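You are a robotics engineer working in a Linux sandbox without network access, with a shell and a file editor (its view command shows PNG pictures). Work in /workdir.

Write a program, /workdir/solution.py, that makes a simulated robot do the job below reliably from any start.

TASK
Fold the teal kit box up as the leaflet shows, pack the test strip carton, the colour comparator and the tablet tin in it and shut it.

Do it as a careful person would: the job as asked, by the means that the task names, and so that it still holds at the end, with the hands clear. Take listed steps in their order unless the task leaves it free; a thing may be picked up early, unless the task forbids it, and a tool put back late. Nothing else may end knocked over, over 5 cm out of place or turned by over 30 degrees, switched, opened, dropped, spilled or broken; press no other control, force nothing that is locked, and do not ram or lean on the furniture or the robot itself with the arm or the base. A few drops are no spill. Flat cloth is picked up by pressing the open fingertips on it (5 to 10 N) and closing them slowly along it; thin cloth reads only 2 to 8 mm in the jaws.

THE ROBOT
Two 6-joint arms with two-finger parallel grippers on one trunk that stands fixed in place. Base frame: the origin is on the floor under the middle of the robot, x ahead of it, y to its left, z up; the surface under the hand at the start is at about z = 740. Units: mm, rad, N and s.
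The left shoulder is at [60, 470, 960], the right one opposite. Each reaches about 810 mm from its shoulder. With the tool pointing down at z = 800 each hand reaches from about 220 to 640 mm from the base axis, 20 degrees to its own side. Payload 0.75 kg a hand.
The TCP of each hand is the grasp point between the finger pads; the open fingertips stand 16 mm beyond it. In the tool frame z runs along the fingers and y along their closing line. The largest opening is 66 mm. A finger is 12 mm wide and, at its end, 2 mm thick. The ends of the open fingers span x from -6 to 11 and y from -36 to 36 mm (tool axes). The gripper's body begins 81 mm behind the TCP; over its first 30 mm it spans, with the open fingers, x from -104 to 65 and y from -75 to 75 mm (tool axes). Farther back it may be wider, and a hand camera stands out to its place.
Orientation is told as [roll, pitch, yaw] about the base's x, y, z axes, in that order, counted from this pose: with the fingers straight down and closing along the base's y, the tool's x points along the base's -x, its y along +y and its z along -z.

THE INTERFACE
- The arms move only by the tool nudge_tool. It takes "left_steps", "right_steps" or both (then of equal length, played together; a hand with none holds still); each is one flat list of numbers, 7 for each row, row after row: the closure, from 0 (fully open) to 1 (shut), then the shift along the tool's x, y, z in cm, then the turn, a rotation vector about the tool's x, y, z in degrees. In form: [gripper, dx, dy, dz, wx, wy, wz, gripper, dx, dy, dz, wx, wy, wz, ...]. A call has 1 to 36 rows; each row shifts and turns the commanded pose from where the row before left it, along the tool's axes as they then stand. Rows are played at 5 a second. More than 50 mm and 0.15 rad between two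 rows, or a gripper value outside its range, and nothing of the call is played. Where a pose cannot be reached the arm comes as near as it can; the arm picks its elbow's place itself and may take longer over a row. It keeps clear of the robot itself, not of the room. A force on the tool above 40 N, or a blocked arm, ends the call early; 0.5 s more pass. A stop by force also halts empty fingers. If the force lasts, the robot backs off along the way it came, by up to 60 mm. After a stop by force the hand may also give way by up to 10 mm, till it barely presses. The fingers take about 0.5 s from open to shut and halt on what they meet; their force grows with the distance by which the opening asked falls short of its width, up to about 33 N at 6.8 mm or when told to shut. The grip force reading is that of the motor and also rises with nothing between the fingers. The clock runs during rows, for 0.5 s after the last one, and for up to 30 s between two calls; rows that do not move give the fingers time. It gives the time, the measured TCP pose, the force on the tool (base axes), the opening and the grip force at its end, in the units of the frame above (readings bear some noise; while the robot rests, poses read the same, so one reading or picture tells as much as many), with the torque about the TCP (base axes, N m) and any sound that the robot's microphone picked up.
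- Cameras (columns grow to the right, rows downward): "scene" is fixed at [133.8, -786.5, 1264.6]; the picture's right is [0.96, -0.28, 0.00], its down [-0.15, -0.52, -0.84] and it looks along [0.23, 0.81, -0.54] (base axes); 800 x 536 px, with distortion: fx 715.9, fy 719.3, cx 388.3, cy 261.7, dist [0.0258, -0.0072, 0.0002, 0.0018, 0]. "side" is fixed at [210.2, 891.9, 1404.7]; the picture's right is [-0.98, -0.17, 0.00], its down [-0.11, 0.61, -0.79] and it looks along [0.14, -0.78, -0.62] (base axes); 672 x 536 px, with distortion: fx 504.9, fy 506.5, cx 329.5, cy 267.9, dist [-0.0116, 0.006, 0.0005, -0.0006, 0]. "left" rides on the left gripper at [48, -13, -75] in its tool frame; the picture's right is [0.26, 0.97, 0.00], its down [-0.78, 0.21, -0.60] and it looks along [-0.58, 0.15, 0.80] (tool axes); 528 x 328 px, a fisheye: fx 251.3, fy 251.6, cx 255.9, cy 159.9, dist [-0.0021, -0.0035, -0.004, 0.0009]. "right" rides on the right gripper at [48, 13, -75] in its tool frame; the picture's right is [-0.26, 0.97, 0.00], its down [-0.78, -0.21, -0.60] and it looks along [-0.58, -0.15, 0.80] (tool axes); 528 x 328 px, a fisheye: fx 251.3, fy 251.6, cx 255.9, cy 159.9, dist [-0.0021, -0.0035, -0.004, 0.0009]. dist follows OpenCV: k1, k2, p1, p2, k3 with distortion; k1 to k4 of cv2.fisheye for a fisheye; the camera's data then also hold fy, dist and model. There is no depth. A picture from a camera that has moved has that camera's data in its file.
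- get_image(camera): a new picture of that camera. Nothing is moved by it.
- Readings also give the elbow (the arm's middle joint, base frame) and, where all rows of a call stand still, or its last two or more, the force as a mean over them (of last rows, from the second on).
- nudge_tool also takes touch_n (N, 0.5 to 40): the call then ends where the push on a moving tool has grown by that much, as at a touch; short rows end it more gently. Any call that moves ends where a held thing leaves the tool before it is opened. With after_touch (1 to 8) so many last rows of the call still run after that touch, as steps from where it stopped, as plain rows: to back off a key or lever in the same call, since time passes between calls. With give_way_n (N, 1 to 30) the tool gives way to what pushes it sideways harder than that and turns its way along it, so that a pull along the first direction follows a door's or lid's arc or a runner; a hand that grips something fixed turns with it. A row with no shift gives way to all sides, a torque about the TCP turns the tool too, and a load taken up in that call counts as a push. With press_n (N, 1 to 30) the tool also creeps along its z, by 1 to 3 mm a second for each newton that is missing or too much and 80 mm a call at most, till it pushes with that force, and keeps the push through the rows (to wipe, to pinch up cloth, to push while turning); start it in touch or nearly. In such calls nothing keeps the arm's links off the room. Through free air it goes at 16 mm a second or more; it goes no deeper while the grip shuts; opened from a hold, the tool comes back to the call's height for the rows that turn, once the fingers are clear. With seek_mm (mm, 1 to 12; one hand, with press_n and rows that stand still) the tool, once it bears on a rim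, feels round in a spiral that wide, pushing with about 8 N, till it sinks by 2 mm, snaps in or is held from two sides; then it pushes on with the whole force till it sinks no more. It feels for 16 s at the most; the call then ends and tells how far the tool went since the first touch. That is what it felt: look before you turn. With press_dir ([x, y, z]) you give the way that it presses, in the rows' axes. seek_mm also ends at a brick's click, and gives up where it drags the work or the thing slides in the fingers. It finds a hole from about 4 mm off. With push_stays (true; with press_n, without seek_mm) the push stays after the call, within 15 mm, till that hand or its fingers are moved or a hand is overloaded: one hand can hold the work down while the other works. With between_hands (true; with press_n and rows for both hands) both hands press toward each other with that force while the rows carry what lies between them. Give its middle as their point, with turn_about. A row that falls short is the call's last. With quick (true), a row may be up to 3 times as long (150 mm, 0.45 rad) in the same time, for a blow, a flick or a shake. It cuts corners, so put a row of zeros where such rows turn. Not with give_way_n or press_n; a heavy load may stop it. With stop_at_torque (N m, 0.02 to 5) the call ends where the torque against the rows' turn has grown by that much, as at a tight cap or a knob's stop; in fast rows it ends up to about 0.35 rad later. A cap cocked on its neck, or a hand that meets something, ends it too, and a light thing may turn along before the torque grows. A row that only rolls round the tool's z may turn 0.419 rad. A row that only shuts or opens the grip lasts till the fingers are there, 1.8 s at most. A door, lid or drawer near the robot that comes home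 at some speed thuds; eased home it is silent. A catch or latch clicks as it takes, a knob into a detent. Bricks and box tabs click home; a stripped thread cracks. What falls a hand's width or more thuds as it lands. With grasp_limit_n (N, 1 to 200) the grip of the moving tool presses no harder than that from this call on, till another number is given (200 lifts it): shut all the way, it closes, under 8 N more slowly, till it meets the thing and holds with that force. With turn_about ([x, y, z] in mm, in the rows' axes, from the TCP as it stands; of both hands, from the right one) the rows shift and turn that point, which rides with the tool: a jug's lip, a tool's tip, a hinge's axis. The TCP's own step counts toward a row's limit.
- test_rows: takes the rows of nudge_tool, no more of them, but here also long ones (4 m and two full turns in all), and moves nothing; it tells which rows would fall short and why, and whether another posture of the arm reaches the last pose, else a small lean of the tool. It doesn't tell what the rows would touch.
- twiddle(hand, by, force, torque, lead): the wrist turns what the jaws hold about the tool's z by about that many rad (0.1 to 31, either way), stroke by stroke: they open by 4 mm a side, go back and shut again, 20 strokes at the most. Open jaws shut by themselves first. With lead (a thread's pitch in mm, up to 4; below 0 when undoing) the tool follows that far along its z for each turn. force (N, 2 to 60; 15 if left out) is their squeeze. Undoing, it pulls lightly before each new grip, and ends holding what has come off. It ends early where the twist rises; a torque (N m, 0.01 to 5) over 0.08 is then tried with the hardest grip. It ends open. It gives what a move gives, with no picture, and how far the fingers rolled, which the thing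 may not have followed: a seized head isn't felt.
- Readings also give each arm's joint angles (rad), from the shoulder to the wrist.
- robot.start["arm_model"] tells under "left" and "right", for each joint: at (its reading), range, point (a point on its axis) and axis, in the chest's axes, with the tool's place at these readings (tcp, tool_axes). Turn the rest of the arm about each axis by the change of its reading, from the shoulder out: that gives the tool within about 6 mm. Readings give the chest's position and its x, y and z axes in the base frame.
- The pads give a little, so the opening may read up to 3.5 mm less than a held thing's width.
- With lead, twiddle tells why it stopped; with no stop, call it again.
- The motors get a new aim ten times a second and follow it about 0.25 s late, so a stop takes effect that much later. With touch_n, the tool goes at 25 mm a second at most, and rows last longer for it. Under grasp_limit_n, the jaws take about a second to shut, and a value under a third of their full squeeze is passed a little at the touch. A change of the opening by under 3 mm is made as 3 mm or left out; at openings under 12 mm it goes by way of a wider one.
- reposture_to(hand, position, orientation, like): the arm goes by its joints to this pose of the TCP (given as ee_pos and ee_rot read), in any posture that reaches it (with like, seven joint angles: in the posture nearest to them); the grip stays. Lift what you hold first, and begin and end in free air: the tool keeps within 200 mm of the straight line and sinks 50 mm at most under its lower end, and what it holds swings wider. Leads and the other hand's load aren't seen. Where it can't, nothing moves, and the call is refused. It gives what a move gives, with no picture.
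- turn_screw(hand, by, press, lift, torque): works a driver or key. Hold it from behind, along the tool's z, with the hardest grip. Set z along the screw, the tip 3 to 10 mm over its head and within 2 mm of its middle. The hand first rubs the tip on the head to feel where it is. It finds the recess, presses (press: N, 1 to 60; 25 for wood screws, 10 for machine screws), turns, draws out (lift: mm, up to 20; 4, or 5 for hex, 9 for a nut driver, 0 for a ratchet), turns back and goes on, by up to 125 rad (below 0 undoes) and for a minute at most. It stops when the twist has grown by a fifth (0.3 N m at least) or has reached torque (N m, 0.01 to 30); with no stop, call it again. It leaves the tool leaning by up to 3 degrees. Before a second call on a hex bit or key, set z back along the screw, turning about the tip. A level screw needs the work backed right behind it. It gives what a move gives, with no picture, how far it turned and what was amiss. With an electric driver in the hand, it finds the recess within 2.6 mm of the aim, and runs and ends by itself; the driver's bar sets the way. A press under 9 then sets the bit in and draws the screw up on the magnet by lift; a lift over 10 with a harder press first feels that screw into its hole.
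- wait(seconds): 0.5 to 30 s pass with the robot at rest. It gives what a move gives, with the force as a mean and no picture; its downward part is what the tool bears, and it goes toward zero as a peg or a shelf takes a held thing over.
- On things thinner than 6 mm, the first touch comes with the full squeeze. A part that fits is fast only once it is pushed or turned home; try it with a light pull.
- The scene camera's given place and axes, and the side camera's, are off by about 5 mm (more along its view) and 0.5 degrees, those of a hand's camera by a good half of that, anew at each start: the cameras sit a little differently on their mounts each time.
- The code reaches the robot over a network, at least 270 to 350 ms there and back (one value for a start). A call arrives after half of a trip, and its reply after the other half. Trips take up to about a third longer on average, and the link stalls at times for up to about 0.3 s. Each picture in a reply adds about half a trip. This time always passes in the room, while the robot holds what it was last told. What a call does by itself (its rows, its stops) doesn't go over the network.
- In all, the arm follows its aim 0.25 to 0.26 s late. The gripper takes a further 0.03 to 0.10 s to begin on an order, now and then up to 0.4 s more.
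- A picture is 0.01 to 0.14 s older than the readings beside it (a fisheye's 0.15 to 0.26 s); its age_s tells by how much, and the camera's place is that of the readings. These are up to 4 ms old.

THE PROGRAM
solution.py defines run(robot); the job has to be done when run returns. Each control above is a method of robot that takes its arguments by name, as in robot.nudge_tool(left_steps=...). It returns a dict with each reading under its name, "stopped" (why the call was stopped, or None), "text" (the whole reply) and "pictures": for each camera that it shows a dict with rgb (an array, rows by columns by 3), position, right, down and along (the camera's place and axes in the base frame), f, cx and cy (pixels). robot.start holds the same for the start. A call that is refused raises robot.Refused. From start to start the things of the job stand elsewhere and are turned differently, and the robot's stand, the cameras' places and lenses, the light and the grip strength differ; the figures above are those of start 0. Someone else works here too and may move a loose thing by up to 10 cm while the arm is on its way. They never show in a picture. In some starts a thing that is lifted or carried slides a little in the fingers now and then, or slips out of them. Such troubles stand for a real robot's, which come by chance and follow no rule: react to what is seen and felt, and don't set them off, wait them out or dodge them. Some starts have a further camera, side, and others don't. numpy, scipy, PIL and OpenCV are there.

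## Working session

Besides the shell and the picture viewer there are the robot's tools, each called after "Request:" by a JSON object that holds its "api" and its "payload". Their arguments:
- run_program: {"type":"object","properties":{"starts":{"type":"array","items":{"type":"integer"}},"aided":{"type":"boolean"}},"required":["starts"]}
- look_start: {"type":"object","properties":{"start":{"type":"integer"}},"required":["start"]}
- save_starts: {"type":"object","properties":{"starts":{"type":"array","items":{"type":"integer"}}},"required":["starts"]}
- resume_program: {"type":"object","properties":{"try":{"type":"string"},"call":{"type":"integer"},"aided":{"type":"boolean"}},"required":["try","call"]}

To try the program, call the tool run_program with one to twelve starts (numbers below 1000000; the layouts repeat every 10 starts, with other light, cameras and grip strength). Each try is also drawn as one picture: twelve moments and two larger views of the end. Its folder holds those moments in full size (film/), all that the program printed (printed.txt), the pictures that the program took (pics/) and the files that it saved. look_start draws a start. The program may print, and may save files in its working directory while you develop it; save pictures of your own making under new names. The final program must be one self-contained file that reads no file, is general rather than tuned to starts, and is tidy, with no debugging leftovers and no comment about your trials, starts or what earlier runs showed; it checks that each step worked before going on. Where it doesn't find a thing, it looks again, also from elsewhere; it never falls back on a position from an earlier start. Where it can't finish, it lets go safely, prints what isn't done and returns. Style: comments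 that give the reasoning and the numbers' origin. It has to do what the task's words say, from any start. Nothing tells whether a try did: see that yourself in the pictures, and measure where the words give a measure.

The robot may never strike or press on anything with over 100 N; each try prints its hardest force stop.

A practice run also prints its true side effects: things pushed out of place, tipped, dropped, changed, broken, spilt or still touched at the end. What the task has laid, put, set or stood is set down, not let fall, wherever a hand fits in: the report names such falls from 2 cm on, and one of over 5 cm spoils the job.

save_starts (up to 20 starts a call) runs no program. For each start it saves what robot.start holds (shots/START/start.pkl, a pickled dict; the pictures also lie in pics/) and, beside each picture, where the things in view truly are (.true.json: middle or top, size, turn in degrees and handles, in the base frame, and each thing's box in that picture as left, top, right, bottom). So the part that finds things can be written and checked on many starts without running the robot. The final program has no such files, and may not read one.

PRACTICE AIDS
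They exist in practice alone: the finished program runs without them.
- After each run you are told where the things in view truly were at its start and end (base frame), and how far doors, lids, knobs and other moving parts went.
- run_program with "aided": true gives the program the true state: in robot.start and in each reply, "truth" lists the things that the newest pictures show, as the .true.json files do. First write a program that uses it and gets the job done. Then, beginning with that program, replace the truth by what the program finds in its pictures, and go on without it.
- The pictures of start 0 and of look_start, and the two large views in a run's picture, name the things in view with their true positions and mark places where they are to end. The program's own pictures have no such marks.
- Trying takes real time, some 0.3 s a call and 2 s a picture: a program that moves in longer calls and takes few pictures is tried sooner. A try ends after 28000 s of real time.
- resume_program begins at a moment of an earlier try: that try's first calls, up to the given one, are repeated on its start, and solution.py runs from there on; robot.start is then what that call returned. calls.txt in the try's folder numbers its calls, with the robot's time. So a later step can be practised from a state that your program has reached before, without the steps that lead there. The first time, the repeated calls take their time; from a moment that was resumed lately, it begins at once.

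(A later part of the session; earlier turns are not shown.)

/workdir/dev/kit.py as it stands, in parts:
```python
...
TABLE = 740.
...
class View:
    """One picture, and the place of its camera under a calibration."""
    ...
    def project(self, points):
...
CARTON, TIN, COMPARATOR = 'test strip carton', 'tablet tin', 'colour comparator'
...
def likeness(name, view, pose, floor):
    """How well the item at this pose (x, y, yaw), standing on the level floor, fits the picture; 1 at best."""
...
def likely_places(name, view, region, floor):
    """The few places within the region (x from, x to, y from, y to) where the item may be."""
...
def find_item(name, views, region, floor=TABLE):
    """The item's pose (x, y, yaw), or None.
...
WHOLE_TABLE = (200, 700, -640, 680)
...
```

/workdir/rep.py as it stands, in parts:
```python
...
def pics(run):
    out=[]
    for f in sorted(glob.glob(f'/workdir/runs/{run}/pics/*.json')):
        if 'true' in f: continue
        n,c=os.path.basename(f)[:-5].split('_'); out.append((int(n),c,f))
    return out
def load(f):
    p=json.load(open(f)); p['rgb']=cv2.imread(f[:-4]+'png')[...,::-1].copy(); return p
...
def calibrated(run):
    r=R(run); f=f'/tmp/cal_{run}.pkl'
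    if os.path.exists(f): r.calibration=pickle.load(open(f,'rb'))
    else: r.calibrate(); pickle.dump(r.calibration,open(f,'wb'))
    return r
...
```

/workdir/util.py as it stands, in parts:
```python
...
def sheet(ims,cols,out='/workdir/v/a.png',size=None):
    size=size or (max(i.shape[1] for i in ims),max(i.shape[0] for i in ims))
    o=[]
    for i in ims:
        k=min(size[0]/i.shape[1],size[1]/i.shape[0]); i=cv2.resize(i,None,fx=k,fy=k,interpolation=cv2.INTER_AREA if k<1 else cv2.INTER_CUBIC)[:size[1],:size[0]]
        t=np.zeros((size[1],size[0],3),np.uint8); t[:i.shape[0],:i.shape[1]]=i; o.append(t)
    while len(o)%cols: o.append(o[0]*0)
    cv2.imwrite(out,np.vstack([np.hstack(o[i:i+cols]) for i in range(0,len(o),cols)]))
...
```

View /workdir/runs/076_start60/film.png

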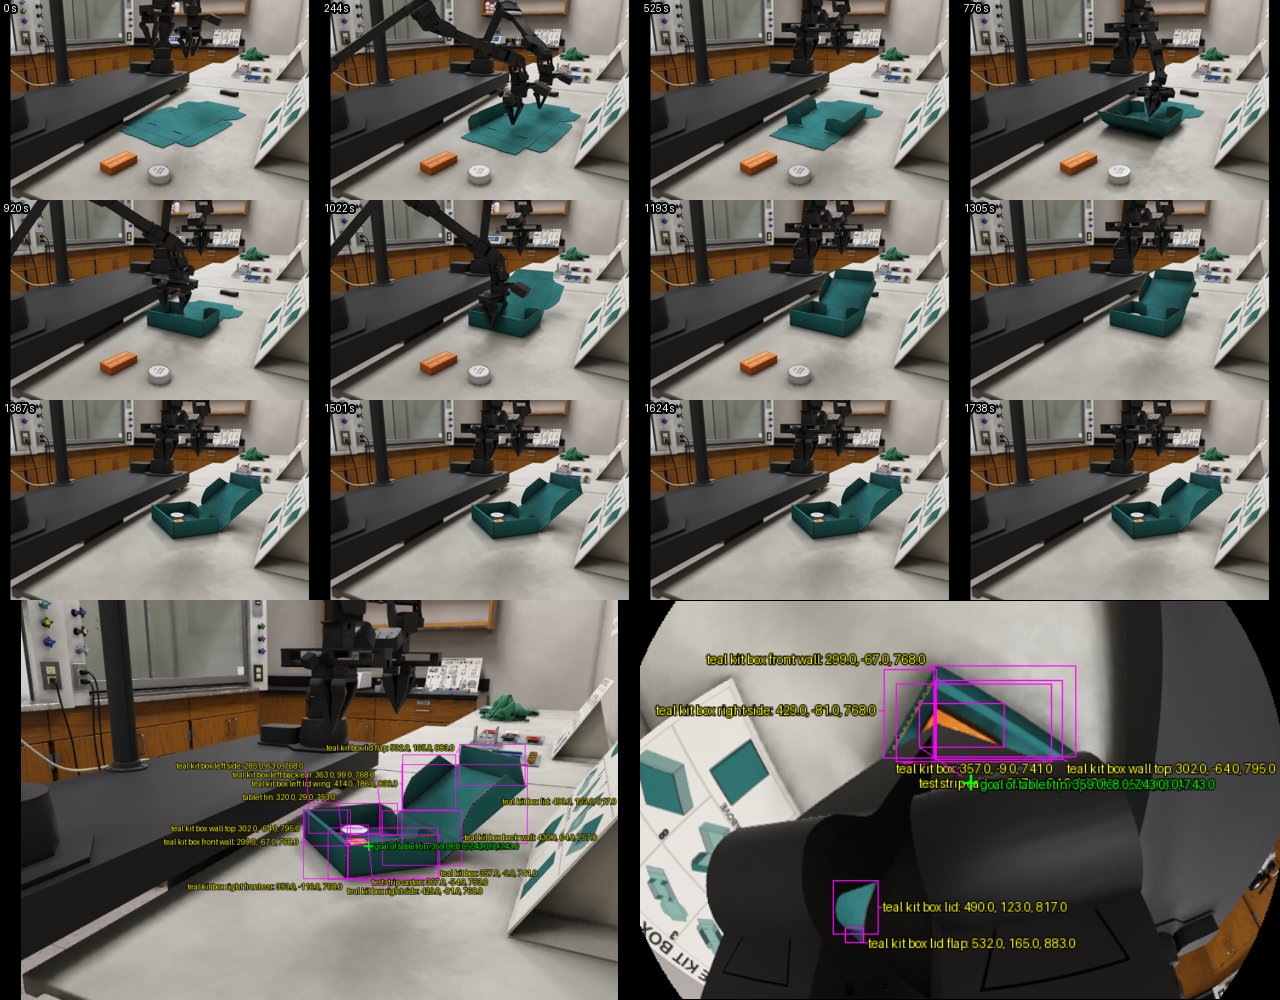

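```bash
cd /workdir; cat src/p6_items.py src/p7_main.py
```

```text
# Where each item goes in the box, with its long side across the box. That leaves room for the
# fingers between the items and the walls, and for the wings and the flap along the walls.
SLOTS = {CARTON: (35, -26), COMPARATOR: (35, 33), TIN: (-54, 0)}
WHOLE_TABLE = (200, 700, -640, 680)
FAR = 530       # beyond this x an upright hand may come near the leaflet, or out of reach


def footprint(name, pose):
    """Points on the outline of an item."""
    around = np.arange(45, 405, 15)
    outline = np.c_[cos(around), sin(around), 0 * around]
    if name != TIN:
        outline = np.sign(outline[::6])     # the four corners
    return outline * SIZE[name] / 2 @ turn(pose[2] * Z).T + [pose[0], pose[1], TABLE]


def easier(hand, aim):
    """The aim, or the same turned half round the vertical, whichever keeps the last joint farther from its stop."""
    return min(aim, aim.but(axes=turn(np.pi * Z) @ aim.axes), key=lambda aim: abs(aim.joints(hand)[5]))


class Packer(Folder):
    """Moves the three items."""

    def look_inside(self):
        """Two pictures of the box's whole floor; from the perches, the fingers hide it."""
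        self.move({'left': self.perch('left', 380, 330).but(swing=True)})
        views, axes = [], self.box.axes @ DOWN
        for point in (self.box.at(-50, -25, 155), self.box.at(-60, 0, 125)):
            views += self.look_from({'right': Aim(point, upright('right', point, axes) @ axes, OPEN)})
        return views

    def search_items(self, names):
        """Each hand looks over its end of the table, in bands that overlap by half."""
        views = self.overview()
        for x, y in ((450, 230), (350, 305), (450, 380), (350, 455), (450, 530)):
            views += self.look_from({hand: self.perch(hand, x, y * side) for hand, side in SIDE.items()})
        if self.stands():
            views += self.look_inside()
        for name in names:
            self.items[name] = find_item(name, views, WHOLE_TABLE)

    def grips(self, hand, name, pose, goal):
        """The aims at which the hand takes an item across its width, and sets it down at the goal."""
        here, there = np.r_[pose[:2], self.floor(pose) + 4], np.r_[goal[:2], self.floor(goal) + 4]
        yaw = goal[2] if name == TIN else pose[2]
        take = easier(hand, Aim(here, turn(Z * yaw) @ DOWN, OPEN))
        # The gripper's housing stands out by 104 mm along the tool's -x. Leaning takes it back from the leaflet.
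        if here[0] > FAR and take.axes[:, 0] @ unit([700, 50, here[2]] - here) < -.2:
            take.axes = take.axes @ turn(Y * np.radians(-20))
        take.axes = upright(hand, here + Z * 30, take.axes) @ take.axes
        put = easier(hand, Aim(there, turn(Z * (goal[2] - yaw)) @ take.axes, 0))
        put.axes = upright(hand, there, put.axes) @ put.axes
        return take, put

    def floor(self, pose):
        """The level on which an item lies there: the table, or the box's base."""
        x, y, _ = self.in_box_frame(np.r_[pose[:2], TABLE])
        return TABLE + 2 * HALF_CARD * (abs(x) < BASE_X and abs(y) < BASE_Y)

    def close_look(self, hand, name, pose, grip):
        """Two pictures with the fingertips 100 mm over an item, so that glare spoils one of them at most."""
        hover = grip.but(grip.axes[:, 0] * 12, back=115, width=OPEN)
        aside = grip.axes[:, 1] * np.sign(grip.axes[:, 1] @ (shoulder(hand) - grip.tip)) * 70
        views = self.look_from({hand: hover.but(aside + Z * 25)}) + self.look_from({hand: hover})
        return find_item(name, views, (pose[0] - 60, pose[0] + 60, pose[1] - 60, pose[1] + 60), self.floor(pose))

    def move_item(self, name, goal):
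        """Takes an item to the goal. If that goes wrong while it is held, it is taken back rather than let fall."""
        hand, pose = self.close_in(name, goal)
        take, put = self.grips(hand, name, pose, goal)
        way = self.way(take.but(width=0), put)
        self.pick_up(hand, name, pose, take)
        try:
            self.move({hand: [take.but(Z * 10, width=0, step=8), *way]}, 20, trim=True)
            self.check_unmoved()
            self.set_down(name, put)
        except Setback:
            if self.carrying and self.has_grip(name):
                reached = np.argmin([np.linalg.norm((aim.tip - self.here(hand).tip)[:2]) for aim in way])
                self.move({hand: way[reached::-1]}, 20, trim=True)
                self.set_down(name, take.but(width=0))
            raise
        self.items[name] = self.close_look(hand, name, goal, put)
        self.move({hand: self.here(hand).but(Z * 110 + unit(shoulder(hand) - put.tip) * 40)})

    def close_in(self, name, goal):
        """Brings the nearer hand over an item and follows it until two looks agree. Gives the hand and the pose."""
        pose, self.items[name] = self.items[name], None
        hand, other = ('left', 'right') if pose[1] > self.box.pose[1] + 40 else ('right', 'left')
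        self.move({hand: self.perch(hand, 400, SIDE[hand] * np.clip(abs(pose[1]), 120, 540)).but(swing=True),
                   other: self.perch(other, 380, 330 * SIDE[other]).but(swing=True)})
        for _ in range(4):
            before, pose = pose, self.close_look(hand, name, pose, self.grips(hand, name, pose, goal)[0])
            if pose is None:
                raise Setback(f'the {name} is no longer where it was')
            if np.linalg.norm((pose - before)[:2]) < 5 and abs(wrap(pose[2] - before[2], np.pi)) < .1:
                break
        return hand, pose

    def pick_up(self, hand, name, pose, take):
        self.move({hand: [take.but(back=30)] * 3}, 15, trim=True)
        # The tin's rim is faint in the hand's shadow.
        if likeness(name, self.view(hand), pose, self.floor(pose)) < (.1 if name == TIN else .5):
            raise Setback(f'the {name} has been moved')
        self.move({hand: take}, 8, trim=True)
        # 15 N holds the items, which weigh under 1 N, and does not crush the carton.
        self.move({hand: [take.but(width=0)] * 7}, grasp_limit_n=15)
        self.carrying = hand
        if not self.has_grip(name):
            raise Setback(f'the {name} is not between the fingers')

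    def has_grip(self, name):
        """The pads give, so the opening reads up to 3.5 mm less than the item's width."""
        return -7 < self.width(self.carrying) - SIZE[name][1] < 4

    def set_down(self, name, put):
        hand = self.carrying
        if not self.has_grip(name):
            raise Setback(f'the {name} has slipped out')
        self.move({hand: put.but(Z * 8)}, 10, trim=True)
        self.move({hand: [put, put.but(force=-3 * Z), put.but(force=-3 * Z)]}, 4)
        self.carrying = None
        loose = put.but(width=min(OPEN, SIZE[name][1] + 12))
        self.move({hand: [put, *[loose] * 3, loose.but(back=30), loose.but(back=80, step=25)]}, 8, grasp_limit_n=200)

    def way(self, take, put):
        """The aims of the lowest way between two places: 35 mm up, over the other items, or 20 mm over the card."""
        card = self.box.place(EDGE_POINTS[:, 0].astype(int), EDGE_POINTS[:, 2:5])

        def route(*corners):
            line = np.concatenate([corners[:1], *(np.linspace(a, b, 2 + int(np.linalg.norm(b - a) / 20))[1:]
                                                  for a, b in zip(corners, corners[1:]))])
            heights = [card[np.linalg.norm((card - point)[:, :2], axis=1) < 70, 2].max(initial=TABLE + 15) + 20 - TABLE
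                       for point in line]
            # Rising all the way up to the highest point and sinking after it keeps the way smooth.
            rising, sinking = np.maximum.accumulate(heights), np.maximum.accumulate(heights[::-1])[::-1]
            return line + np.outer(np.minimum(rising, sinking), Z)

        turning, beside_lid = np.r_[min(take.tip[0], 440), take.tip[1:]], self.box.at(-150, 60, 4)
        points = min(route(turning, put.tip), route(turning, beside_lid, put.tip),
                     key=lambda line: 10 * line[:, 2].max() + len(line))
        # The item is turned while the hand moves in from the leaflet, joint by joint, which cannot wind the wrist up.
        return [take.but(points[0] - turning, swing=True),
                *(put.but(tip=point, swing=not k) for k, point in enumerate(points))]

    def in_the_way(self, name):
        """The blank and the hands that fold it need y from -250 to 390. A far item is fetched, to be held upright."""
        pose = self.items[name]
        corners = footprint(name, pose)
        return pose[0] > FAR or (corners[:, 1].max() > -250 and corners[:, 1].min() < 390)

    def set_aside(self, name):
        pose = self.items[name]
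        others = [other[:2] for key, other in self.items.items() if key != name and other is not None]
        rows = (450,) if pose[1] > self.box.pose[1] + 40 else (-320, -420)
        spots = [np.array(spot) for spot in itertools.product(range(330, 511, 20), rows)]
        self.move_item(name, np.r_[min(spots, key=lambda spot: np.linalg.norm(spot - pose[:2]) + sum(
            20 * max(0, 115 - np.linalg.norm(spot - other)) for other in others)), 0])

    def in_box_frame(self, points):
        return (points - self.box.origin) @ self.box.axes

    def is_inside(self, name):
        """It lies in the box, and leaves the wings and the flap their way down along the walls."""
        if self.items[name] is None:
            return False
        outline = self.in_box_frame(footprint(name, self.items[name]))[:, :2]
        return (outline > (-92, -67)).all() and (outline < (92, 73)).all()

    def is_packed(self, name):
        """It also keeps to its slot, within the room that is left for the fingers beside the next item."""
        outline = self.in_box_frame(footprint(name, self.items[name]))[:, :2]
        room = np.divide(SIZE[name][:2], 2) + 10 + 2 * self.tries
        return self.is_inside(name) and (np.abs(outline - SLOTS[name]) < room).all()

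    def pack(self, name):
        """An item that has come to lie in the box is taken up again, once the fingers fit in beside it."""
        pose, goal = self.items[name], np.r_[self.box.at(*SLOTS[name], 0)[:2], self.box.pose[2]]
        across = turn(Z * (goal[2] if name == TIN else pose[2])) @ Y
        for inward in (across, -across) if self.floor(pose) > TABLE else ():
            # Level with the walls' top, the back of an open finger is 50 mm from the middle.
            x, y, _ = self.in_box_frame(np.r_[pose[:2], TABLE] - 50 * inward)
            if abs(x) > 100 or abs(y) > 75:
                return self.draw_inward(name, inward)
        self.move_item(name, goal)

    def draw_inward(self, name, inward):
        """The hand opens on an item's top: one fingertip drags the item, while the other finger holds the wall back."""
        hand, pose = self.close_in(name, np.r_[self.items[name][:2], self.box.pose[2]])
        edge = np.r_[pose[:2], self.floor(pose) + SIZE[name][2]] - inward * (SIZE[name][1] / 2 - 8)
        axes = tool_axes(-Z - .25 * inward, inward)
        axes = upright(hand, edge + Z * 50, axes) @ axes
        shut, opened = (Aim(edge + inward * width, axes, width, finger=1) for width in (0, 28))
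        if abs(shut.joints(hand)[5]) > np.pi / 2:
            shut, opened = shut.flipped(), opened.flipped()
        self.reach_for(hand, shut, near=45)
        self.move({hand: [shut, shut.but(force=-4 * Z), opened.but(force=-4 * Z), opened, opened.but(Z * 10),
                          opened.but(Z * 90, back=20, step=25)]}, 4)
        self.items[name] = None


# At this x, y and yaw both arms reach every fold, and their grippers clear the robot's stand.
WORK_POSE = (365, -2, -5)
# Turned so, the box takes an item from the lid's side without its being lifted over the raised lid.
PACKING_POSE = (360, -5, -45)
# The angles that the creases spring back to, at 0.6 of those at which they were held.
PRISED, RAISED, CREASED, UNROLLED = (dict(zip(STRIP, angles))
                                     for angles in ((1, 7, 8), (37, 10, 10), (22, 62, 10), (52, 50, 62)))
LOCKED = {'near side': 89, 'far side': 89, 'front wall': 90, 'wall top': 84, 'inner wall': 96}
LID_OPEN = {'back wall': 39, 'lid': 0}


class Job(Packer):
    """The steps in the leaflet's order, each made until the pictures show that it has worked.

    The least angle asked of a fold is the one at which the next step can take hold of it, or get past it.
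    """

    def step(self, what, done, make, *outcomes, before=None, most=5):
        """Makes a step until it is done. After each try, the box is measured for the outcomes that it may have had."""
        self.tries = 0
        for tries in itertools.count():
            if done():
                return
            if tries == most:
                raise Unfinished(f'could not {what}')
            try:
                if before:
                    before()
                self.tries = tries
                make()
                self.release()
            except Setback:
                self.let_go()
            self.survey(*outcomes)

    def let_go(self):
        """Opens each hand a little, draws it back along its fingers and lifts it."""
        self.holding, self.carrying = {}, None
        for hand in SIDE:
            loose = self.here(hand).but(width=min(OPEN, self.width(hand) + 20))
            if loose.tip[2] < TABLE + 220:
                with contextlib.suppress(Setback, self.robot.Refused):      # after a stop the robot backs off by itself
                    self.move({hand: [loose] * 3 + [loose.but(back=70), loose.but(Z * 60, back=70)]}, 12,
                              grasp_limit_n=200)
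            self.arms[hand].bias = np.zeros(6)      # it may have been learnt against an obstacle

    def item_step(self, what, name, done, make, *outcomes, before=None):
        """An item that is not where it was last seen is searched for first."""
        def find():
            if self.items[name] is None:
                self.search_items([name])
            if before and pending():
                before(name)

        def pending():
            return self.items[name] is not None and not done(name)

        self.step(f'{what} the {name}', lambda: self.items[name] is not None and done(name),
                  lambda: pending() and make(name), *outcomes, before=find, most=7)

    def place_step(self, *pose, slack=1):
        """The second and later tries are allowed more slack, since the box need only be within reach."""
        make = self.shift_box if self.stands() else self.slide_blank
        self.step('bring the box within reach', lambda: self.lies_at(*pose, slack + self.tries / 2),
                  lambda: make(*pose), most=7)

    def box_step(self, what, done, make, *outcomes, pose=WORK_POSE, slack=2, most=5):
        self.step(what, done, make, *outcomes, before=lambda: self.place_step(*pose, slack=slack), most=most)

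    def fold_step(self, name, least, make, outcome, **options):
        """Pictures give an angle within a few degrees, so each further try is allowed one degree less."""
        self.box_step(f'fold the {name}', lambda: self.box.angles[name] > least - self.tries, lambda: make(name),
                      outcome, **options)

    def clear_table(self):
        self.search_items(SIZE)
        for name in SIZE:
            self.item_step('set aside', name, lambda name: not self.in_the_way(name), self.set_aside)

    def fold_sides(self):
        # The near side needs table under the finger, and room for the wrist before the robot's stand.
        # The far side needs the right arm well bent.
        farther, nearer = (max(412, (self.table_edge or 265) + 177), -2, -8), (340, -25, -8)
        for name, pose in (('near side', farther), ('far side', nearer)):
            self.fold_step(name, 11, self.prise_side, {name: 22}, pose=pose, slack=1)
            self.fold_step(name, 70, self.fold_side, {name: 80}, pose=pose)

    def fold_ears(self):
        for name in ('far front ear', 'near front ear', 'far back ear', 'near back ear'):
            self.fold_step(name, 75, self.fold_ear, {name: 90}, slack=1.5)

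    def fold_front(self):
        def locked():       # a wall that stands through press after press is locked, even if a click went unheard
            return self.stands() and self.pressed and (self.clicks > 1 or self.tries > 6)

        self.box_step('lift the front wall', lambda: self.strip_end() > 10 - self.tries, self.prise_strip, PRISED,
                      slack=1.5)
        self.box_step('raise the front wall', lambda: self.box.angles['front wall'] > 25, self.raise_strip, RAISED)
        self.box_step('crease the front wall', lambda: self.creased and self.bend() > 45, self.crease_strip, CREASED)
        self.box_step('lock the front wall', locked, lambda: self.press_tabs() if self.stands() else self.roll_strip(),
                      LOCKED, UNROLLED, most=9)
        self.box = self.box.folded(LOCKED)

    def fold_lid(self):
        self.box_step('raise the back wall', lambda: self.box.angles['back wall'] > 30, self.raise_back_wall, LID_OPEN,
                      slack=1)
        for name in ('near wing', 'far wing'):
            self.fold_step(name, 84, self.fold_wing, {panel: self.box.angles[panel] for panel in LID_OPEN} | {name: 88})
        self.fold_step('flap', 50, self.fold_flap, LID_OPEN | {'flap': 65})

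    def beyond_lid(self, name):
        return self.items[name] is not None and self.items[name][1] > self.box.pose[1] + 170

    def make_room(self, name):
        """Turns the lid out of an item's way, or draws the box away from an item that lies against its outside."""
        pose, (x, y, yaw) = self.items[name], self.box.pose
        outline = self.in_box_frame(footprint(name, pose))[:, :2]
        if self.beyond_lid(name):
            self.place_step(*PACKING_POSE, slack=2)
        # A finger needs 33 mm between the item and a wall.
        elif self.floor(pose) == TABLE and (np.abs(outline) < (BASE_X + 33, BASE_Y + 33)).all(1).any():
            self.place_step(*((x, y) + 40 * unit((x, y) - pose[:2])), np.degrees(yaw))

    def pack_items(self):
        for _ in range(3):
            for name in sorted(SLOTS, key=self.beyond_lid):
                self.item_step('pack', name, self.is_packed, self.pack, LID_OPEN, before=self.make_room)
            # A later item, or the hand that brought it, may have shifted an earlier one.
            views, (x, y, _) = self.look_inside(), self.box.pose
            for name in SLOTS:
                self.items[name] = find_item(name, views, (x - 120, x + 120, y - 110, y + 110), TABLE + 2 * HALF_CARD)
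            if all(map(self.is_inside, SLOTS)):
                return
        raise Unfinished('could not pack the items')

    def shut(self):
        def lowered():      # the pictures tell the sum of these two angles better than either
            return self.box.angles['back wall'] + self.box.angles['lid']

        def prepare():
            if lowered() < 115:     # farther over, the lid leaves no room to take the box by its front wall
                self.fold_lid()
                self.place_step(*WORK_POSE)
            elif lowered() < 160 and self.box.angles['flap'] < 45:
                raise Unfinished('the flap has stayed outside')

        tucked = {'near wing': 88, 'far wing': 88, 'flap': 88}
        # The lid is shut, or has sprung back from part of the way, or from all of it. It stays beyond 160
        # degrees only where its flap is tucked in.
        outcomes = [{'back wall': wall, 'lid': lid} | tucked for wall, lid in ((90, 90), (42, 20), (54, 54))]
        self.step('shut the lid', lambda: lowered() > 175,
                  lambda: self.shut_lid() if lowered() < 160 else self.press_lid(), *outcomes, before=prepare)


def run(robot):
    job = Job(robot)
    stages = [('find the blank', job.calibrate), ('clear room for it', job.clear_table),
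              ('fold the sides', job.fold_sides), ('fold the ears', job.fold_ears),
              ('fold the front wall', job.fold_front), ('fold the lid', job.fold_lid),
              ('pack the items', job.pack_items), ('shut the box', job.shut)]
    for done, (_, stage) in enumerate(stages):
        try:
            stage()
        except (Setback, Unfinished, robot.Refused) as trouble:
            job.let_go()
            print(f"Not done: {', '.join(what for what, _ in stages[done:])} ({trouble}).")
            return
```

```bash
cd /workdir; cat src/p3_things.py src/p4_job.py
```

```text
def agreement(views, box):
    """The share of the expected edge points that are found within 3 pixels."""
    found, expected = evidence(views, box, 3)
    return found / max(expected, 30)


def merit(views, box, reach, only=None):
    """Edges found speak for a box, and edges missed against it; so does teal that it covers or leaves bare."""
    found, expected = evidence(views, box, reach, only)
    return found - .3 * expected + .1 * sum(cover(view, box) for view in views)


def scan_fold(views, box, name):
    """The box with the angle of one fold that fits best, out of its whole range."""
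    family = [name]
    for other, panel in PANELS.items():
        family += [other] * (panel[0] in family)
    _, point, axis, _ = PANELS[name]
    lever = max(np.linalg.norm(np.cross(np.r_[np.subtract(corner, point), 0], axis))
                for other in family for corner in PANELS[other][3])

    def score(angle):       # a fold that no picture shows stays as it was
        return (merit(views, box.folded({name: angle}), 6, [INDEX[other] for other in family])
                - .05 * abs(angle - box.angles[name]))

    most = 92 if PANELS[name][0] == 'base' else 112     # the walls stop each other
    # A step moves the outermost edge by 7 mm, about as far as the search for an edge goes.
    return box.folded({name: max([box.angles[name], *np.arange(0, most, np.degrees(7 / lever))], key=score)})


def search_box(views, box, folds=(), steps=(24, 24, .12)):
    """The pose and the angles of the named folds, near those of the box, at which it covers the teal best."""
    def varied(values):
        return Box(values[:3], box.angles | dict(zip(folds, values[3:])))

    def score(values):
        return sum(cover(view, varied(values)) for view in views) - np.abs(values - start)[3:].sum()

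    start = np.r_[box.pose, [box.angles[name] for name in folds]]
    return varied(climb(score, start, np.r_[steps, [16] * len(folds)], 3)[0])


def find_box(views, angles=()):
    """The box with these folds, from anywhere in front of the robot and at any yaw."""
    def covers(box):
        return sum(cover(view, box) for view in views)

    xs, ys = np.arange(180., 620, 5), np.arange(-400., 500, 5)
    rows, columns = np.nonzero(sum(view.plan(view.tealness, xs, ys, TABLE) > .3 for view in views))
    if len(rows) < 500:
        return None
    middle = np.array([xs[columns].mean(), ys[rows].mean(), 0])
    # The middle of all the card lies up to 60 mm from that of the base, toward the lid.
    boxes = [Box([*(middle - turn(yaw * Z) @ Y * 55)[:2], yaw], angles) for yaw in np.arange(-np.pi, np.pi, np.pi / 12)]
    return max((search_box(views, box) for box in sorted(boxes, key=covers)[-4:]), key=covers)


def measure_box(views, guesses, folds, calibration):
    """The box that fits the views best, or None. The named folds are free, the other angles are a guess's.

    Blur and shadows leave about 0.8 of a well placed box's edge points to be found; a misplaced one has under 0.5.
    """
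    def fitted(box):
        box = fit_box(views, box, calibration)[0]
        for name in folds:
            box = scan_fold(views, box, name)
        box = fit_box(views, box, calibration, folds)[0]
        return merit(views, box, 3), agreement(views, box), box

    fits = [fitted(guesses[0]), *(fitted(search_box(views, guess, folds)) for guess in guesses)]
    if max(fit[1] for fit in fits) < .6:
        elsewhere = (find_box(views, guess.angles) for guess in guesses)
        fits += [fitted(search_box(views, box, folds)) for box in elsewhere if box]
    _, share, box = max(fits, key=lambda fit: fit[0])
    return box if share > .5 else None


def find_table_edge(views):
    """The x of the table's front edge, which runs along y and is brighter than the floor behind it."""
    xs, ys, steps = np.arange(160., 310, 2), np.arange(-350., 400, 5), []
    for view in views:
        grey = view.plan(np.where(view.tealness > .15, np.nan, view.grey), xs, ys, TABLE, np.nan)
        grey[grey < 60] = np.nan
        steps.append(np.log(grey[:, 4:] / grey[:, :-4]))
    steps = np.concatenate(steps)
    profile = [np.median(column[~np.isnan(column)]) if (~np.isnan(column)).sum() > 20 else 0 for column in steps.T]
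    return xs[2 + np.argmax(profile)] if max(profile) > .05 else None


# --------------------------------------------------------------------------------- the items

CARTON, TIN, COMPARATOR = 'test strip carton', 'tablet tin', 'colour comparator'
# Length, width and height; each item is gripped across its width.
SIZE = {CARTON: (85, 42, 20), TIN: (51, 51, 20), COMPARATOR: (90, 36, 22)}
# The comparator's seven patches, from red to violet, lie 11.8 mm apart along the middle of its top.
PATCHES = np.array([[225, 35, 35], [235, 140, 35], [235, 220, 40], [100, 190, 55], [45, 150, 125],
                    [45, 85, 185], [110, 55, 170]])
PATCH_POINTS = np.array([[[11.8 * k + x, y - 1, 22] for x, y in itertools.product((-4.5, 0, 4.5), repeat=2)]
                         for k in range(-3, 4)])
GROUND_POINTS = np.array([[[x, y, 22] for x in range(-36, 37, 6)] for y in (-14, 14)])


def chroma(rgb):
    grey = rgb.mean(-1, keepdims=True)
    return (rgb - grey) / (grey + 20)


def orange(view):
    """Where the picture is orange, and where a lamp's glare may have burnt the orange out."""
    if not hasattr(view, 'orange'):
        red, green, blue = view.rgb.transpose(2, 0, 1)
        mask = (red - blue > .4 * red + 10) & (green > .25 * red) & ((green < .8 * red) | (red > 245))
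        mask = cv2.morphologyEx(mask.astype(np.float32), cv2.MORPH_CLOSE, np.ones((5, 5)))      # closes over the print
        view.orange = mask, ((red > 245) & (mask == 0)).astype(np.float32)
    return view.orange


def likeness(name, view, pose, floor):
    """How well the item at this pose (x, y, yaw), standing on the level floor, fits the picture; 1 at best."""
    def pixels(points):
        return view.project(points @ turn(pose[2] * Z).T + [pose[0], pose[1], floor])

    if name == CARTON:      # the overlap of its outline with the orange near it
        corners = np.array(list(itertools.product((-.5, .5), (-.5, .5), (0, 1)))) * SIZE[name]
        sums = []
        for scale in (1, 1.4):
            mask = np.zeros(view.grey.shape, np.uint8)
            hull = cv2.convexHull((pixels(corners * [scale, scale, 1]).clip(-999, 1999) * 8).astype(np.int32))
            cv2.fillConvexPoly(mask, hull, 1, shift=3)
            counts = [cv2.mean(part, mask)[0] * cv2.countNonZero(mask) for part in orange(view)]
            sums.append([*counts, cv2.contourArea(hull) / 64])      # the hull is in eighths of a pixel
        (inside, glare, area), (around, _, _) = sums
        return (inside + min(.5 * glare, 3 * inside)) / (area + around - inside + 1)
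    if name == COMPARATOR:  # the colours of its patches, on a colourless ground
        seen, wanted = chroma(sample(view.rgb, pixels(PATCH_POINTS))), chroma(PATCHES)[:, None]
        size = np.maximum(np.linalg.norm(seen, axis=2), .7 * np.linalg.norm(wanted, axis=2))
        ground = chroma(sample(view.rgb, pixels(GROUND_POINTS)))
        return np.mean(np.sum(seen * wanted, 2) / size / np.linalg.norm(wanted, axis=2)) - np.abs(ground).mean()
    # The tin's top is colourless, bears print, and is brighter all round than its shadow or its side.
    around = np.arange(0, 360, 12)
    rings = pixels(np.array([np.c_[r * cos(around), r * sin(around), np.full(30, 20)] for r in (5, 11, 22, 28.5)]))
    grey = sample(view.grey, rings)
    # Up to a third of the rim may border on something black, such as a finger or a wall's shadow.
    clear = sample(view.hidden, rings[3:], 1)[0] == 0
    contrast = np.tanh((grey[2] - grey[3]) / (grey[2] + 1) / .15) * (clear | (clear.mean() > 2 / 3))
    printed = grey[:2].min() < .95 * np.percentile(grey[2], 75)
    white = np.abs(chroma(sample(view.rgb, rings[:2]))).mean() < .12
    return (contrast.mean() - contrast.std() / 2) * (1 if printed and white else .3)


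def likely_places(name, view, region, floor):
    """The few places within the region (x from, x to, y from, y to) where the item may be."""
    xs, ys = np.arange(*region[:2], 2.), np.arange(*region[2:], 2.)
    top = floor + SIZE[name][2]
    if name == CARTON:
        hints = cv2.GaussianBlur(view.plan(orange(view)[0], xs, ys, top - 10), (0, 0), 8)
    elif name == COMPARATOR:    # its middle patch is the only leaf green thing
        red, green, blue = view.plan(view.rgb, xs, ys, top).transpose(2, 0, 1)
        hints = cv2.GaussianBlur(np.maximum(green - np.maximum(red, blue), 0) * (red > .8 * blue), (0, 0), 2)
    else:
        grey = view.plan(view.grey, xs, ys, top)
        radius = 2 * np.hypot(*np.mgrid[-16:17, -16:17])
        rim, outside = (np.abs(radius - 21) < 3).astype(np.float32), (np.abs(radius - 29) < 3).astype(np.float32)
        hints = cv2.filter2D(grey, -1, rim / rim.sum() - outside / outside.sum())
        hints *= cv2.erode((grey > 60).astype(np.uint8), (radius < 24).astype(np.uint8))
    rows, columns = np.nonzero((hints == cv2.dilate(hints, np.ones((15, 15)))) & (hints > .01))
    return [(xs[columns[k]], ys[rows[k]]) for k in np.argsort(-hints[rows, columns])[:8 if name == TIN else 3]]


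def find_item(name, views, region, floor=TABLE):
    """The item's pose (x, y, yaw), or None.

    Other things reach a likeness of about 0.4 and the item itself 0.7 or more, so it has to fit two
    pictures, or one very well.
    """
    def fit(views, pose):
        return sum(max(0, likeness(name, view, pose, floor) - .2) for view in views)

    yaws, steps = ([0], (4, 4, 0)) if name == TIN else (np.arange(-np.pi, np.pi, np.pi / 12), (4, 4, .1))
    best, top = None, .6
    for view in views:
        for place in likely_places(name, view, region, floor):
            start = max(([*place, yaw] for yaw in yaws), key=lambda pose: fit([view], pose))
            pose, value = climb(lambda pose: fit([view], pose), start, steps, 1)
            if value > .2:
                showing = [other for other in views if likeness(name, other, pose, floor) > .1]
                pose, value = climb(lambda pose: fit(showing, pose), pose, steps, 3)
                if value > top:
                    best, top = pose, value
    return best


# ----------------------------------------------------------------------------------- the job

# Poses of the left hand from which the blank shows the arm's offsets best; the right hand's are
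# their mirror images. Each is x, y, height, lean forward, lean to the side, and yaw. They were
# chosen for the least expected error of the fingertips in the poses that the folds need.
CHART_POSES = [(340, 150, 90, -40, 10, -45), (420, 205, 120, 0, 25, -135), (260, 175, 160, 45, -5, -45),
               (450, 230, 100, -20, -55, -75), (410, 340, 160, -30, -55, 30), (360, 200, 210, 35, -50, 165)]


class Lookout(Rig):
    """Knows where things are."""

    def __init__(self, robot):
        super().__init__(robot)
        self.mounts = {hand: camera_mount(arm, robot.start) for hand, arm in self.arms.items()}
        self.calibration = np.zeros(30)
        self.box = self.table_edge = None
        self.items = {}

    def view(self, camera):
        return View(camera, self.call('get_image', camera=camera)['pictures'][camera], self.mounts, self.calibration)

    def look_from(self, aims):
        """The last aim is held for two more rows, because a hand's picture is up to 0.26 s old."""
        self.move({hand: [aim.but(swing=True), aim, aim] for hand, aim in aims.items()})
        return [self.view(hand) for hand in aims]

    def perch(self, hand, x, y):
        """High over the table, fingers shut, the camera looking down and in toward the middle."""
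        return Aim(np.array([x, y, TABLE + 230]), tool_axes(-Z, X * SIDE[hand]), 0)

    def overview(self):
        """Pictures from over both ends of the box and of the scene. A raised lid is also viewed from farther out."""
        x, y = np.clip(self.box.pose[:2], (330, -120), (420, 120)) if self.box else (380, 0)
        views = []
        for distance in (260, 150) if self.box and self.box.angles['back wall'] > 20 else (150,):
            views += self.look_from({hand: self.perch(hand, x, y + distance * side) for hand, side in SIDE.items()})
        return views + [self.view('scene')]

    def calibrate(self):
        """Finds the blank, the errors of the arms and the cameras, and the table's edge."""
        for _ in range(3):
            self.box, self.calibration = None, np.zeros(30)
            views = self.overview()
            self.box = find_box(views)
            if self.box is None:
                continue
            self.box = search_box(views[-1:], self.box, steps=(8, 8, .03))
            for view in views[:2]:
                self.align_wrist(view)
            self.learn(views, (20, 14, 10, 7, 4))
            for x, y, height, ahead, aside, yaw in CHART_POSES:
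                views += self.look_from({
                    hand: Aim(np.array([x, side * y, TABLE + height]),
                              turn(np.radians([side * aside, -ahead, 0])) @ turn(Z * np.radians(side * yaw)) @ DOWN, 0)
                    for hand, side in SIDE.items()})
                self.learn(views, (20, 12, 7, 4))
            views += self.overview()
            self.learn(views, (7, 4, 3))
            # If the blank was moved meanwhile, no one pose of it fits all the pictures.
            counts = (evidence([view], self.box, 3) for view in views)
            if all(found > .45 * expected - 10 for found, expected in counts):
                self.table_edge = find_table_edge([view for view in views if view.camera in SIDE])
                return
        raise Unfinished('the flat blank was not found')

    def align_wrist(self, view):
        """A first guess at a wrist's offsets, which turn the picture by more than the search for edges spans."""
        joints = UNKNOWNS[view.camera][3:6]

        def score(offsets):
            self.calibration[joints] = offsets
            view.place(self.calibration)
            return cover(view, self.box)

        score(climb(score, np.zeros(3), (.03, .03, .03), 2)[0])

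    def learn(self, views, reaches):
        self.box, self.calibration = fit_box(views, self.box, self.calibration, learn=True, reaches=reaches)
        for hand, arm in self.arms.items():
            offsets = self.calibration[UNKNOWNS[hand][:6]]
            arm.q, arm.offsets = arm.q + offsets - arm.offsets, offsets

    def survey(self, *outcomes):
        """Measures the box's pose and some of its folds. Each outcome names angles that these may now have."""
        guesses = [*(self.box.folded(outcome) for outcome in outcomes), self.box]
        folds = [name for name in PANELS if any(name in outcome for outcome in outcomes)]
        for _ in range(3):
            views = self.overview()
            if guesses[0].angles['lid'] > 80:
                # Only from low behind does a shut lid's front edge show against the table.
                views += self.look_from({'left': Aim(self.box.at(0, 270, 250), self.box.tool([0, -1, -1], X), OPEN)})
            box = measure_box(views, guesses, folds, self.calibration)
            if box:
                self.box = box
                return
        raise Unfinished('the box was lost from sight')
```

```bash
cd /workdir; tail -150 runs/076_start60/calls.txt | cut -c1-200 | head -150; python3 - <<E
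from rep import *
P=pics('076_start60'); print(len(P)); print([(n,c) for n,c,f in P[-130:]])
E
```

```text
556 1487.0 s get_image
557 1487.6 s get_image
558 1490.0 s nudge_tool
559 1490.4 s get_image
560 1490.9 s get_image
561 1491.5 s get_image
562 1496.6 s nudge_tool
563 1497.0 s get_image
564 1497.5 s get_image
565 1499.9 s nudge_tool
566 1500.2 s get_image
567 1500.8 s get_image
568 1501.3 s get_image
569 1503.7 s nudge_tool
570 1504.0 s get_image
571 1504.6 s get_image
572 1507.6 s nudge_tool
573 1507.9 s get_image
574 1508.4 s get_image
575 1510.8 s nudge_tool
576 1511.2 s get_image
577 1511.7 s get_image
578 1514.4 s nudge_tool
579 1514.7 s get_image
580 1515.2 s get_image
581 1517.8 s nudge_tool
582 1518.2 s get_image
583 1518.7 s get_image
584 1521.6 s nudge_tool
585 1529.7 s nudge_tool
586 1534.1 s nudge_tool
587 1534.5 s get_image
588 1536.4 s nudge_tool
589 1536.8 s get_image
590 1545.5 s nudge_tool
591 1547.8 s nudge_tool
592 1548.2 s get_image
593 1548.6 s get_image
594 1551.0 s nudge_tool
595 1551.4 s get_image
596 1551.9 s get_image
597 1552.5 s get_image
598 1557.6 s nudge_tool
599 1558.0 s get_image
600 1558.6 s get_image
601 1561.0 s nudge_tool
602 1561.3 s get_image
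603 1561.8 s get_image
604 1562.3 s get_image
605 1564.8 s nudge_tool
606 1565.1 s get_image
607 1565.6 s get_image
608 1568.6 s nudge_tool
609 1568.9 s get_image
610 1569.4 s get_image
611 1571.9 s nudge_tool
612 1572.2 s get_image
613 1572.8 s get_image
614 1575.4 s nudge_tool
615 1575.7 s get_image
616 1576.2 s get_image
617 1578.8 s nudge_tool
618 1579.2 s get_image
619 1579.7 s get_image
620 1582.5 s nudge_tool
621 1591.1 s nudge_tool
622 1595.6 s nudge_tool
623 1595.9 s get_image
624 1598.0 s nudge_tool
625 1598.4 s get_image
626 1607.5 s nudge_tool
627 1609.8 s nudge_tool
628 1610.1 s get_image
629 1610.6 s get_image
630 1613.0 s nudge_tool
631 1613.3 s get_image
632 1613.8 s get_image
633 1614.3 s get_image
634 1619.8 s nudge_tool
635 1620.1 s get_image
636 1620.6 s get_image
637 1623.0 s nudge_tool
638 1623.4 s get_image
639 1624.0 s get_image
640 1624.5 s get_image
641 1626.9 s nudge_tool
642 1627.2 s get_image
643 1627.7 s get_image
644 1630.8 s nudge_tool
645 1631.1 s get_image
646 1631.6 s get_image
647 1634.0 s nudge_tool
648 1634.3 s get_image
649 1634.8 s get_image
650 1637.5 s nudge_tool
651 1637.9 s get_image
652 1638.3 s get_image
653 1641.0 s nudge_tool
654 1641.3 s get_image
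655 1641.8 s get_image
656 1644.7 s nudge_tool
657 1653.2 s nudge_tool
658 1657.7 s nudge_tool
659 1658.2 s get_image
660 1660.2 s nudge_tool
661 1660.6 s get_image
662 1669.3 s nudge_tool
663 1671.5 s nudge_tool
664 1671.8 s get_image
665 1672.3 s get_image
666 1674.8 s nudge_tool
667 1675.2 s get_image
668 1675.7 s get_image
669 1676.3 s get_image
670 1681.4 s nudge_tool
671 1681.7 s get_image
672 1682.2 s get_image
673 1684.6 s nudge_tool
674 1684.9 s get_image
675 1685.4 s get_image
676 1685.9 s get_image
677 1688.4 s nudge_tool
678 1688.8 s get_image
679 1689.3 s get_image
680 1692.3 s nudge_tool
681 1692.7 s get_image
682 1693.2 s get_image
683 1695.6 s nudge_tool
684 1696.0 s get_image
685 1696.5 s get_image
686 1699.1 s nudge_tool
687 1699.5 s get_image
688 1700.0 s get_image
689 1702.6 s nudge_tool
690 1702.9 s get_image
691 1703.4 s get_image
692 1706.2 s nudge_tool
693 1714.8 s nudge_tool
694 1719.2 s nudge_tool
695 1719.5 s get_image
696 1721.6 s nudge_tool
697 1721.9 s get_image
698 1731.0 s nudge_tool
699 1733.3 s nudge_tool
700 1733.6 s get_image
701 1734.2 s get_image
702 1736.5 s nudge_tool
703 1736.9 s get_image
704 1737.4 s get_image
705 1738.0 s get_image
309
[(529, 'left'), (530, 'right'), (531, 'scene'), (533, 'left'), (534, 'right'), (536, 'left'), (537, 'right'), (539, 'left'), (540, 'right'), (542, 'left'), (543, 'right'), (545, 'left'), (546, 'right'), (550, 'right'), (552, 'right'), (555, 'left'), (556, 'right'), (558, 'left'), (559, 'right'), (560, 'scene'), (562, 'left'), (563, 'right'), (565, 'left'), (566, 'right'), (567, 'scene'), (569, 'left'), (570, 'right'), (572, 'left'), (573, 'right'), (575, 'left'), (576, 'right'), (578, 'left'), (579, 'right'), (581, 'left'), (582, 'right'), (586, 'right'), (588, 'right'), (591, 'left'), (592, 'right'),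 (594, 'left'), (595, 'right'), (596, 'scene'), (598, 'left'), (599, 'right'), (601, 'left'), (602, 'right'), (603, 'scene'), (605, 'left'), (606, 'right'), (608, 'left'), (609, 'right'), (611, 'left'), (612, 'right'), (614, 'left'), (615, 'right'), (617, 'left'), (618, 'right'), (622, 'right'), (624, 'right'), (627, 'left'), (628, 'right'), (630, 'left'), (631, 'right'), (632, 'scene'), (634, 'left'), (635, 'right'), (637, 'left'), (638, 'right'), (639, 'scene'), (641, 'left'), (642, 'right'), (644, 'left'), (645, 'right'), (647, 'left'), (648, 'right'), (650, 'left'), (651, 'right'), (653, 'left'), (654, 'right'), (658, 'right'), (660, 'right'), (663, 'left'), (664, 'right'), (666, 'left'), (667, 'right'), (668, 'scene'), (670, 'left'), (671, 'right'), (673, 'left'), (674, 'right'), (675, 'scene'), (677, 'left'), (678, 'right'), (680, 'left'), (681, 'right'), (683, 'left'), (684, 'right'), (686, 'left'), (687, 'right'), (689, 'left'), (690, 'right'), (694, 'right'), (696, 'right'), (699, 'left'), (700, 'right'), (702, 'left'), (703, 'right'), (704, 'scene'), (706, 'left'), (707, 'right'), (709, 'left'), (710, 'right'), (711, 'scene'), (713, 'left'), (714, 'right'), (716, 'left'), (717, 'right'), (719, 'left'), (720, 'right'), (722, 'left'), (723, 'right'), (725, 'left'), (726, 'right'), (730, 'right'), (732, 'right'), (735, 'left'), (736, 'right'), (738, 'left'), (739, 'right'), (740, 'scene')]
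```

```bash
cd /workdir; python3 - <<E
from rep import *
import util
P=pics('076_start60')
sel=[f for n,c,f in P if n in (709,713,716,719,722,725)]
ims=[cv2.imread(f[:-4]+'png') for f in sel]
util.sheet(ims,3)
r=calibrated('076_start60')
V=[View(c,load(f),r.mounts,r.calibration) for n,c,f in P if 706<=n<=732]
for v,(n,c,f) in zip(V,[p for p in P if 706<=p[0]<=732]):
    print(n,c,v.project(np.array([[414,595,762.]])), [round(likeness(COMPARATOR,v,[414,595,np.radians(a)],TABLE),2) for a in (152,-28,62,242)], likely_places(COMPARATOR,v,WHOLE_TABLE,TABLE))
print(find_item(COMPARATOR,V,WHOLE_TABLE))
E
```

```text
706 left [[ 370.8 -156.9]] [np.float64(0.0), np.float64(0.0), np.float64(0.0), np.float64(0.0)] [(np.float64(512.0), np.float64(182.0)), (np.float64(502.0), np.float64(154.0)), (np.float64(698.0), np.float64(124.0))]
707 right [[296.5 311.1]] [np.float64(-0.0), np.float64(-0.01), np.float64(-0.01), np.float64(-0.01)] [(np.float64(632.0), np.float64(84.0)), (np.float64(294.0), np.float64(-134.0)), (np.float64(286.0), np.float64(-158.0))]
709 left [[ 378.9 -188.1]] [np.float64(0.0), np.float64(0.0), np.float64(0.0), np.float64(0.0)] [(np.float64(514.0), np.float64(252.0)), (np.float64(228.0), np.float64(2.0)), (np.float64(288.0), np.float64(58.0))]
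710 right [[293.3 301.6]] [np.float64(-0.01), np.float64(-0.01), np.float64(-0.01), np.float64(-0.0)] [(np.float64(444.0), np.float64(-68.0)), (np.float64(402.0), np.float64(-112.0)), (np.float64(544.0), np.float64(-130.0))]
711 scene [[586.9 235.8]] [np.float64(-0.22), np.float64(-0.2), np.float64(-0.22), np.float64(-0.21)] [(np.float64(698.0), np.float64(274.0)), (np.float64(688.0), np.float64(102.0)), (np.float64(520.0), np.float64(622.0))]
713 left [[ 307.2 -186.7]] [np.float64(0.0), np.float64(0.0), np.float64(0.0), np.float64(0.0)] [(np.float64(358.0), np.float64(80.0)), (np.float64(320.0), np.float64(92.0)), (np.float64(490.0), np.float64(208.0))]
714 right [[321.2 304.6]] [np.float64(-0.0), np.float64(-0.01), np.float64(-0.01), np.float64(-0.01)] [(np.float64(378.0), np.float64(-110.0)), (np.float64(200.0), np.float64(46.0)), (np.float64(274.0), np.float64(-102.0))]
716 left [[ 374.9 -133.7]] [np.float64(0.0), np.float64(0.0), np.float64(0.0), np.float64(0.0)] [(np.float64(614.0), np.float64(-102.0)), (np.float64(656.0), np.float64(142.0)), (np.float64(444.0), np.float64(-132.0))]
717 right [[294.6 312.7]] [np.float64(0.0), np.float64(-0.01), np.float64(-0.0), np.float64(-0.0)] [(np.float64(638.0), np.float64(82.0)), (np.float64(336.0), np.float64(-264.0)), (np.float64(346.0), np.float64(-320.0))]
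719 left [[ 279.9 -126.8]] [np.float64(0.0), np.float64(0.0), np.float64(0.0), np.float64(0.0)] [(np.float64(698.0), np.float64(-8.0)), (np.float64(562.0), np.float64(-116.0)), (np.float64(550.0), np.float64(-98.0))]
720 right [[323.4 313.9]] [np.float64(-0.0), np.float64(-0.01), np.float64(-0.0), np.float64(-0.0)] [(np.float64(358.0), np.float64(-330.0)), (np.float64(438.0), np.float64(-344.0)), (np.float64(246.0), np.float64(-164.0))]
722 left [[351.6 -50.8]] [np.float64(0.0), np.float64(0.0), np.float64(0.0), np.float64(0.0)] [(np.float64(464.0), np.float64(-134.0)), (np.float64(608.0), np.float64(30.0)), (np.float64(450.0), np.float64(2.0))]
723 right [[299.4 320.9]] [np.float64(-0.01), np.float64(-0.0), np.float64(-0.0), np.float64(-0.0)] [(np.float64(642.0), np.float64(-56.0)), (np.float64(238.0), np.float64(-394.0)), (np.float64(274.0), np.float64(-396.0))]
725 left [[245.6 -21.5]] [np.float64(0.0), np.float64(-0.0), np.float64(0.0), np.float64(-0.01)] [(np.float64(620.0), np.float64(-244.0)), (np.float64(586.0), np.float64(-212.0)), (np.float64(568.0), np.float64(-20.0))]
726 right [[323.  321.4]] [np.float64(-0.0), np.float64(-0.0), np.float64(-0.0), np.float64(-0.0)] [(np.float64(334.0), np.float64(-498.0)), (np.float64(358.0), np.float64(-544.0)), (np.float64(374.0), np.float64(-496.0))]
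730 right [[ 510. -122.]] [np.float64(0.0), np.float64(0.0), np.float64(0.0), np.float64(0.0)] [(np.float64(398.0), np.float64(92.0)), (np.float64(268.0), np.float64(-86.0)), (np.float64(394.0), np.float64(-170.0))]
732 right [[ 511.  -121.1]] [np.float64(0.0), np.float64(0.0), np.float64(0.0), np.float64(0.0)] [(np.float64(396.0), np.float64(-184.0)), (np.float64(484.0), np.float64(-90.0)), (np.float64(522.0), np.float64(-52.0))]
None
```

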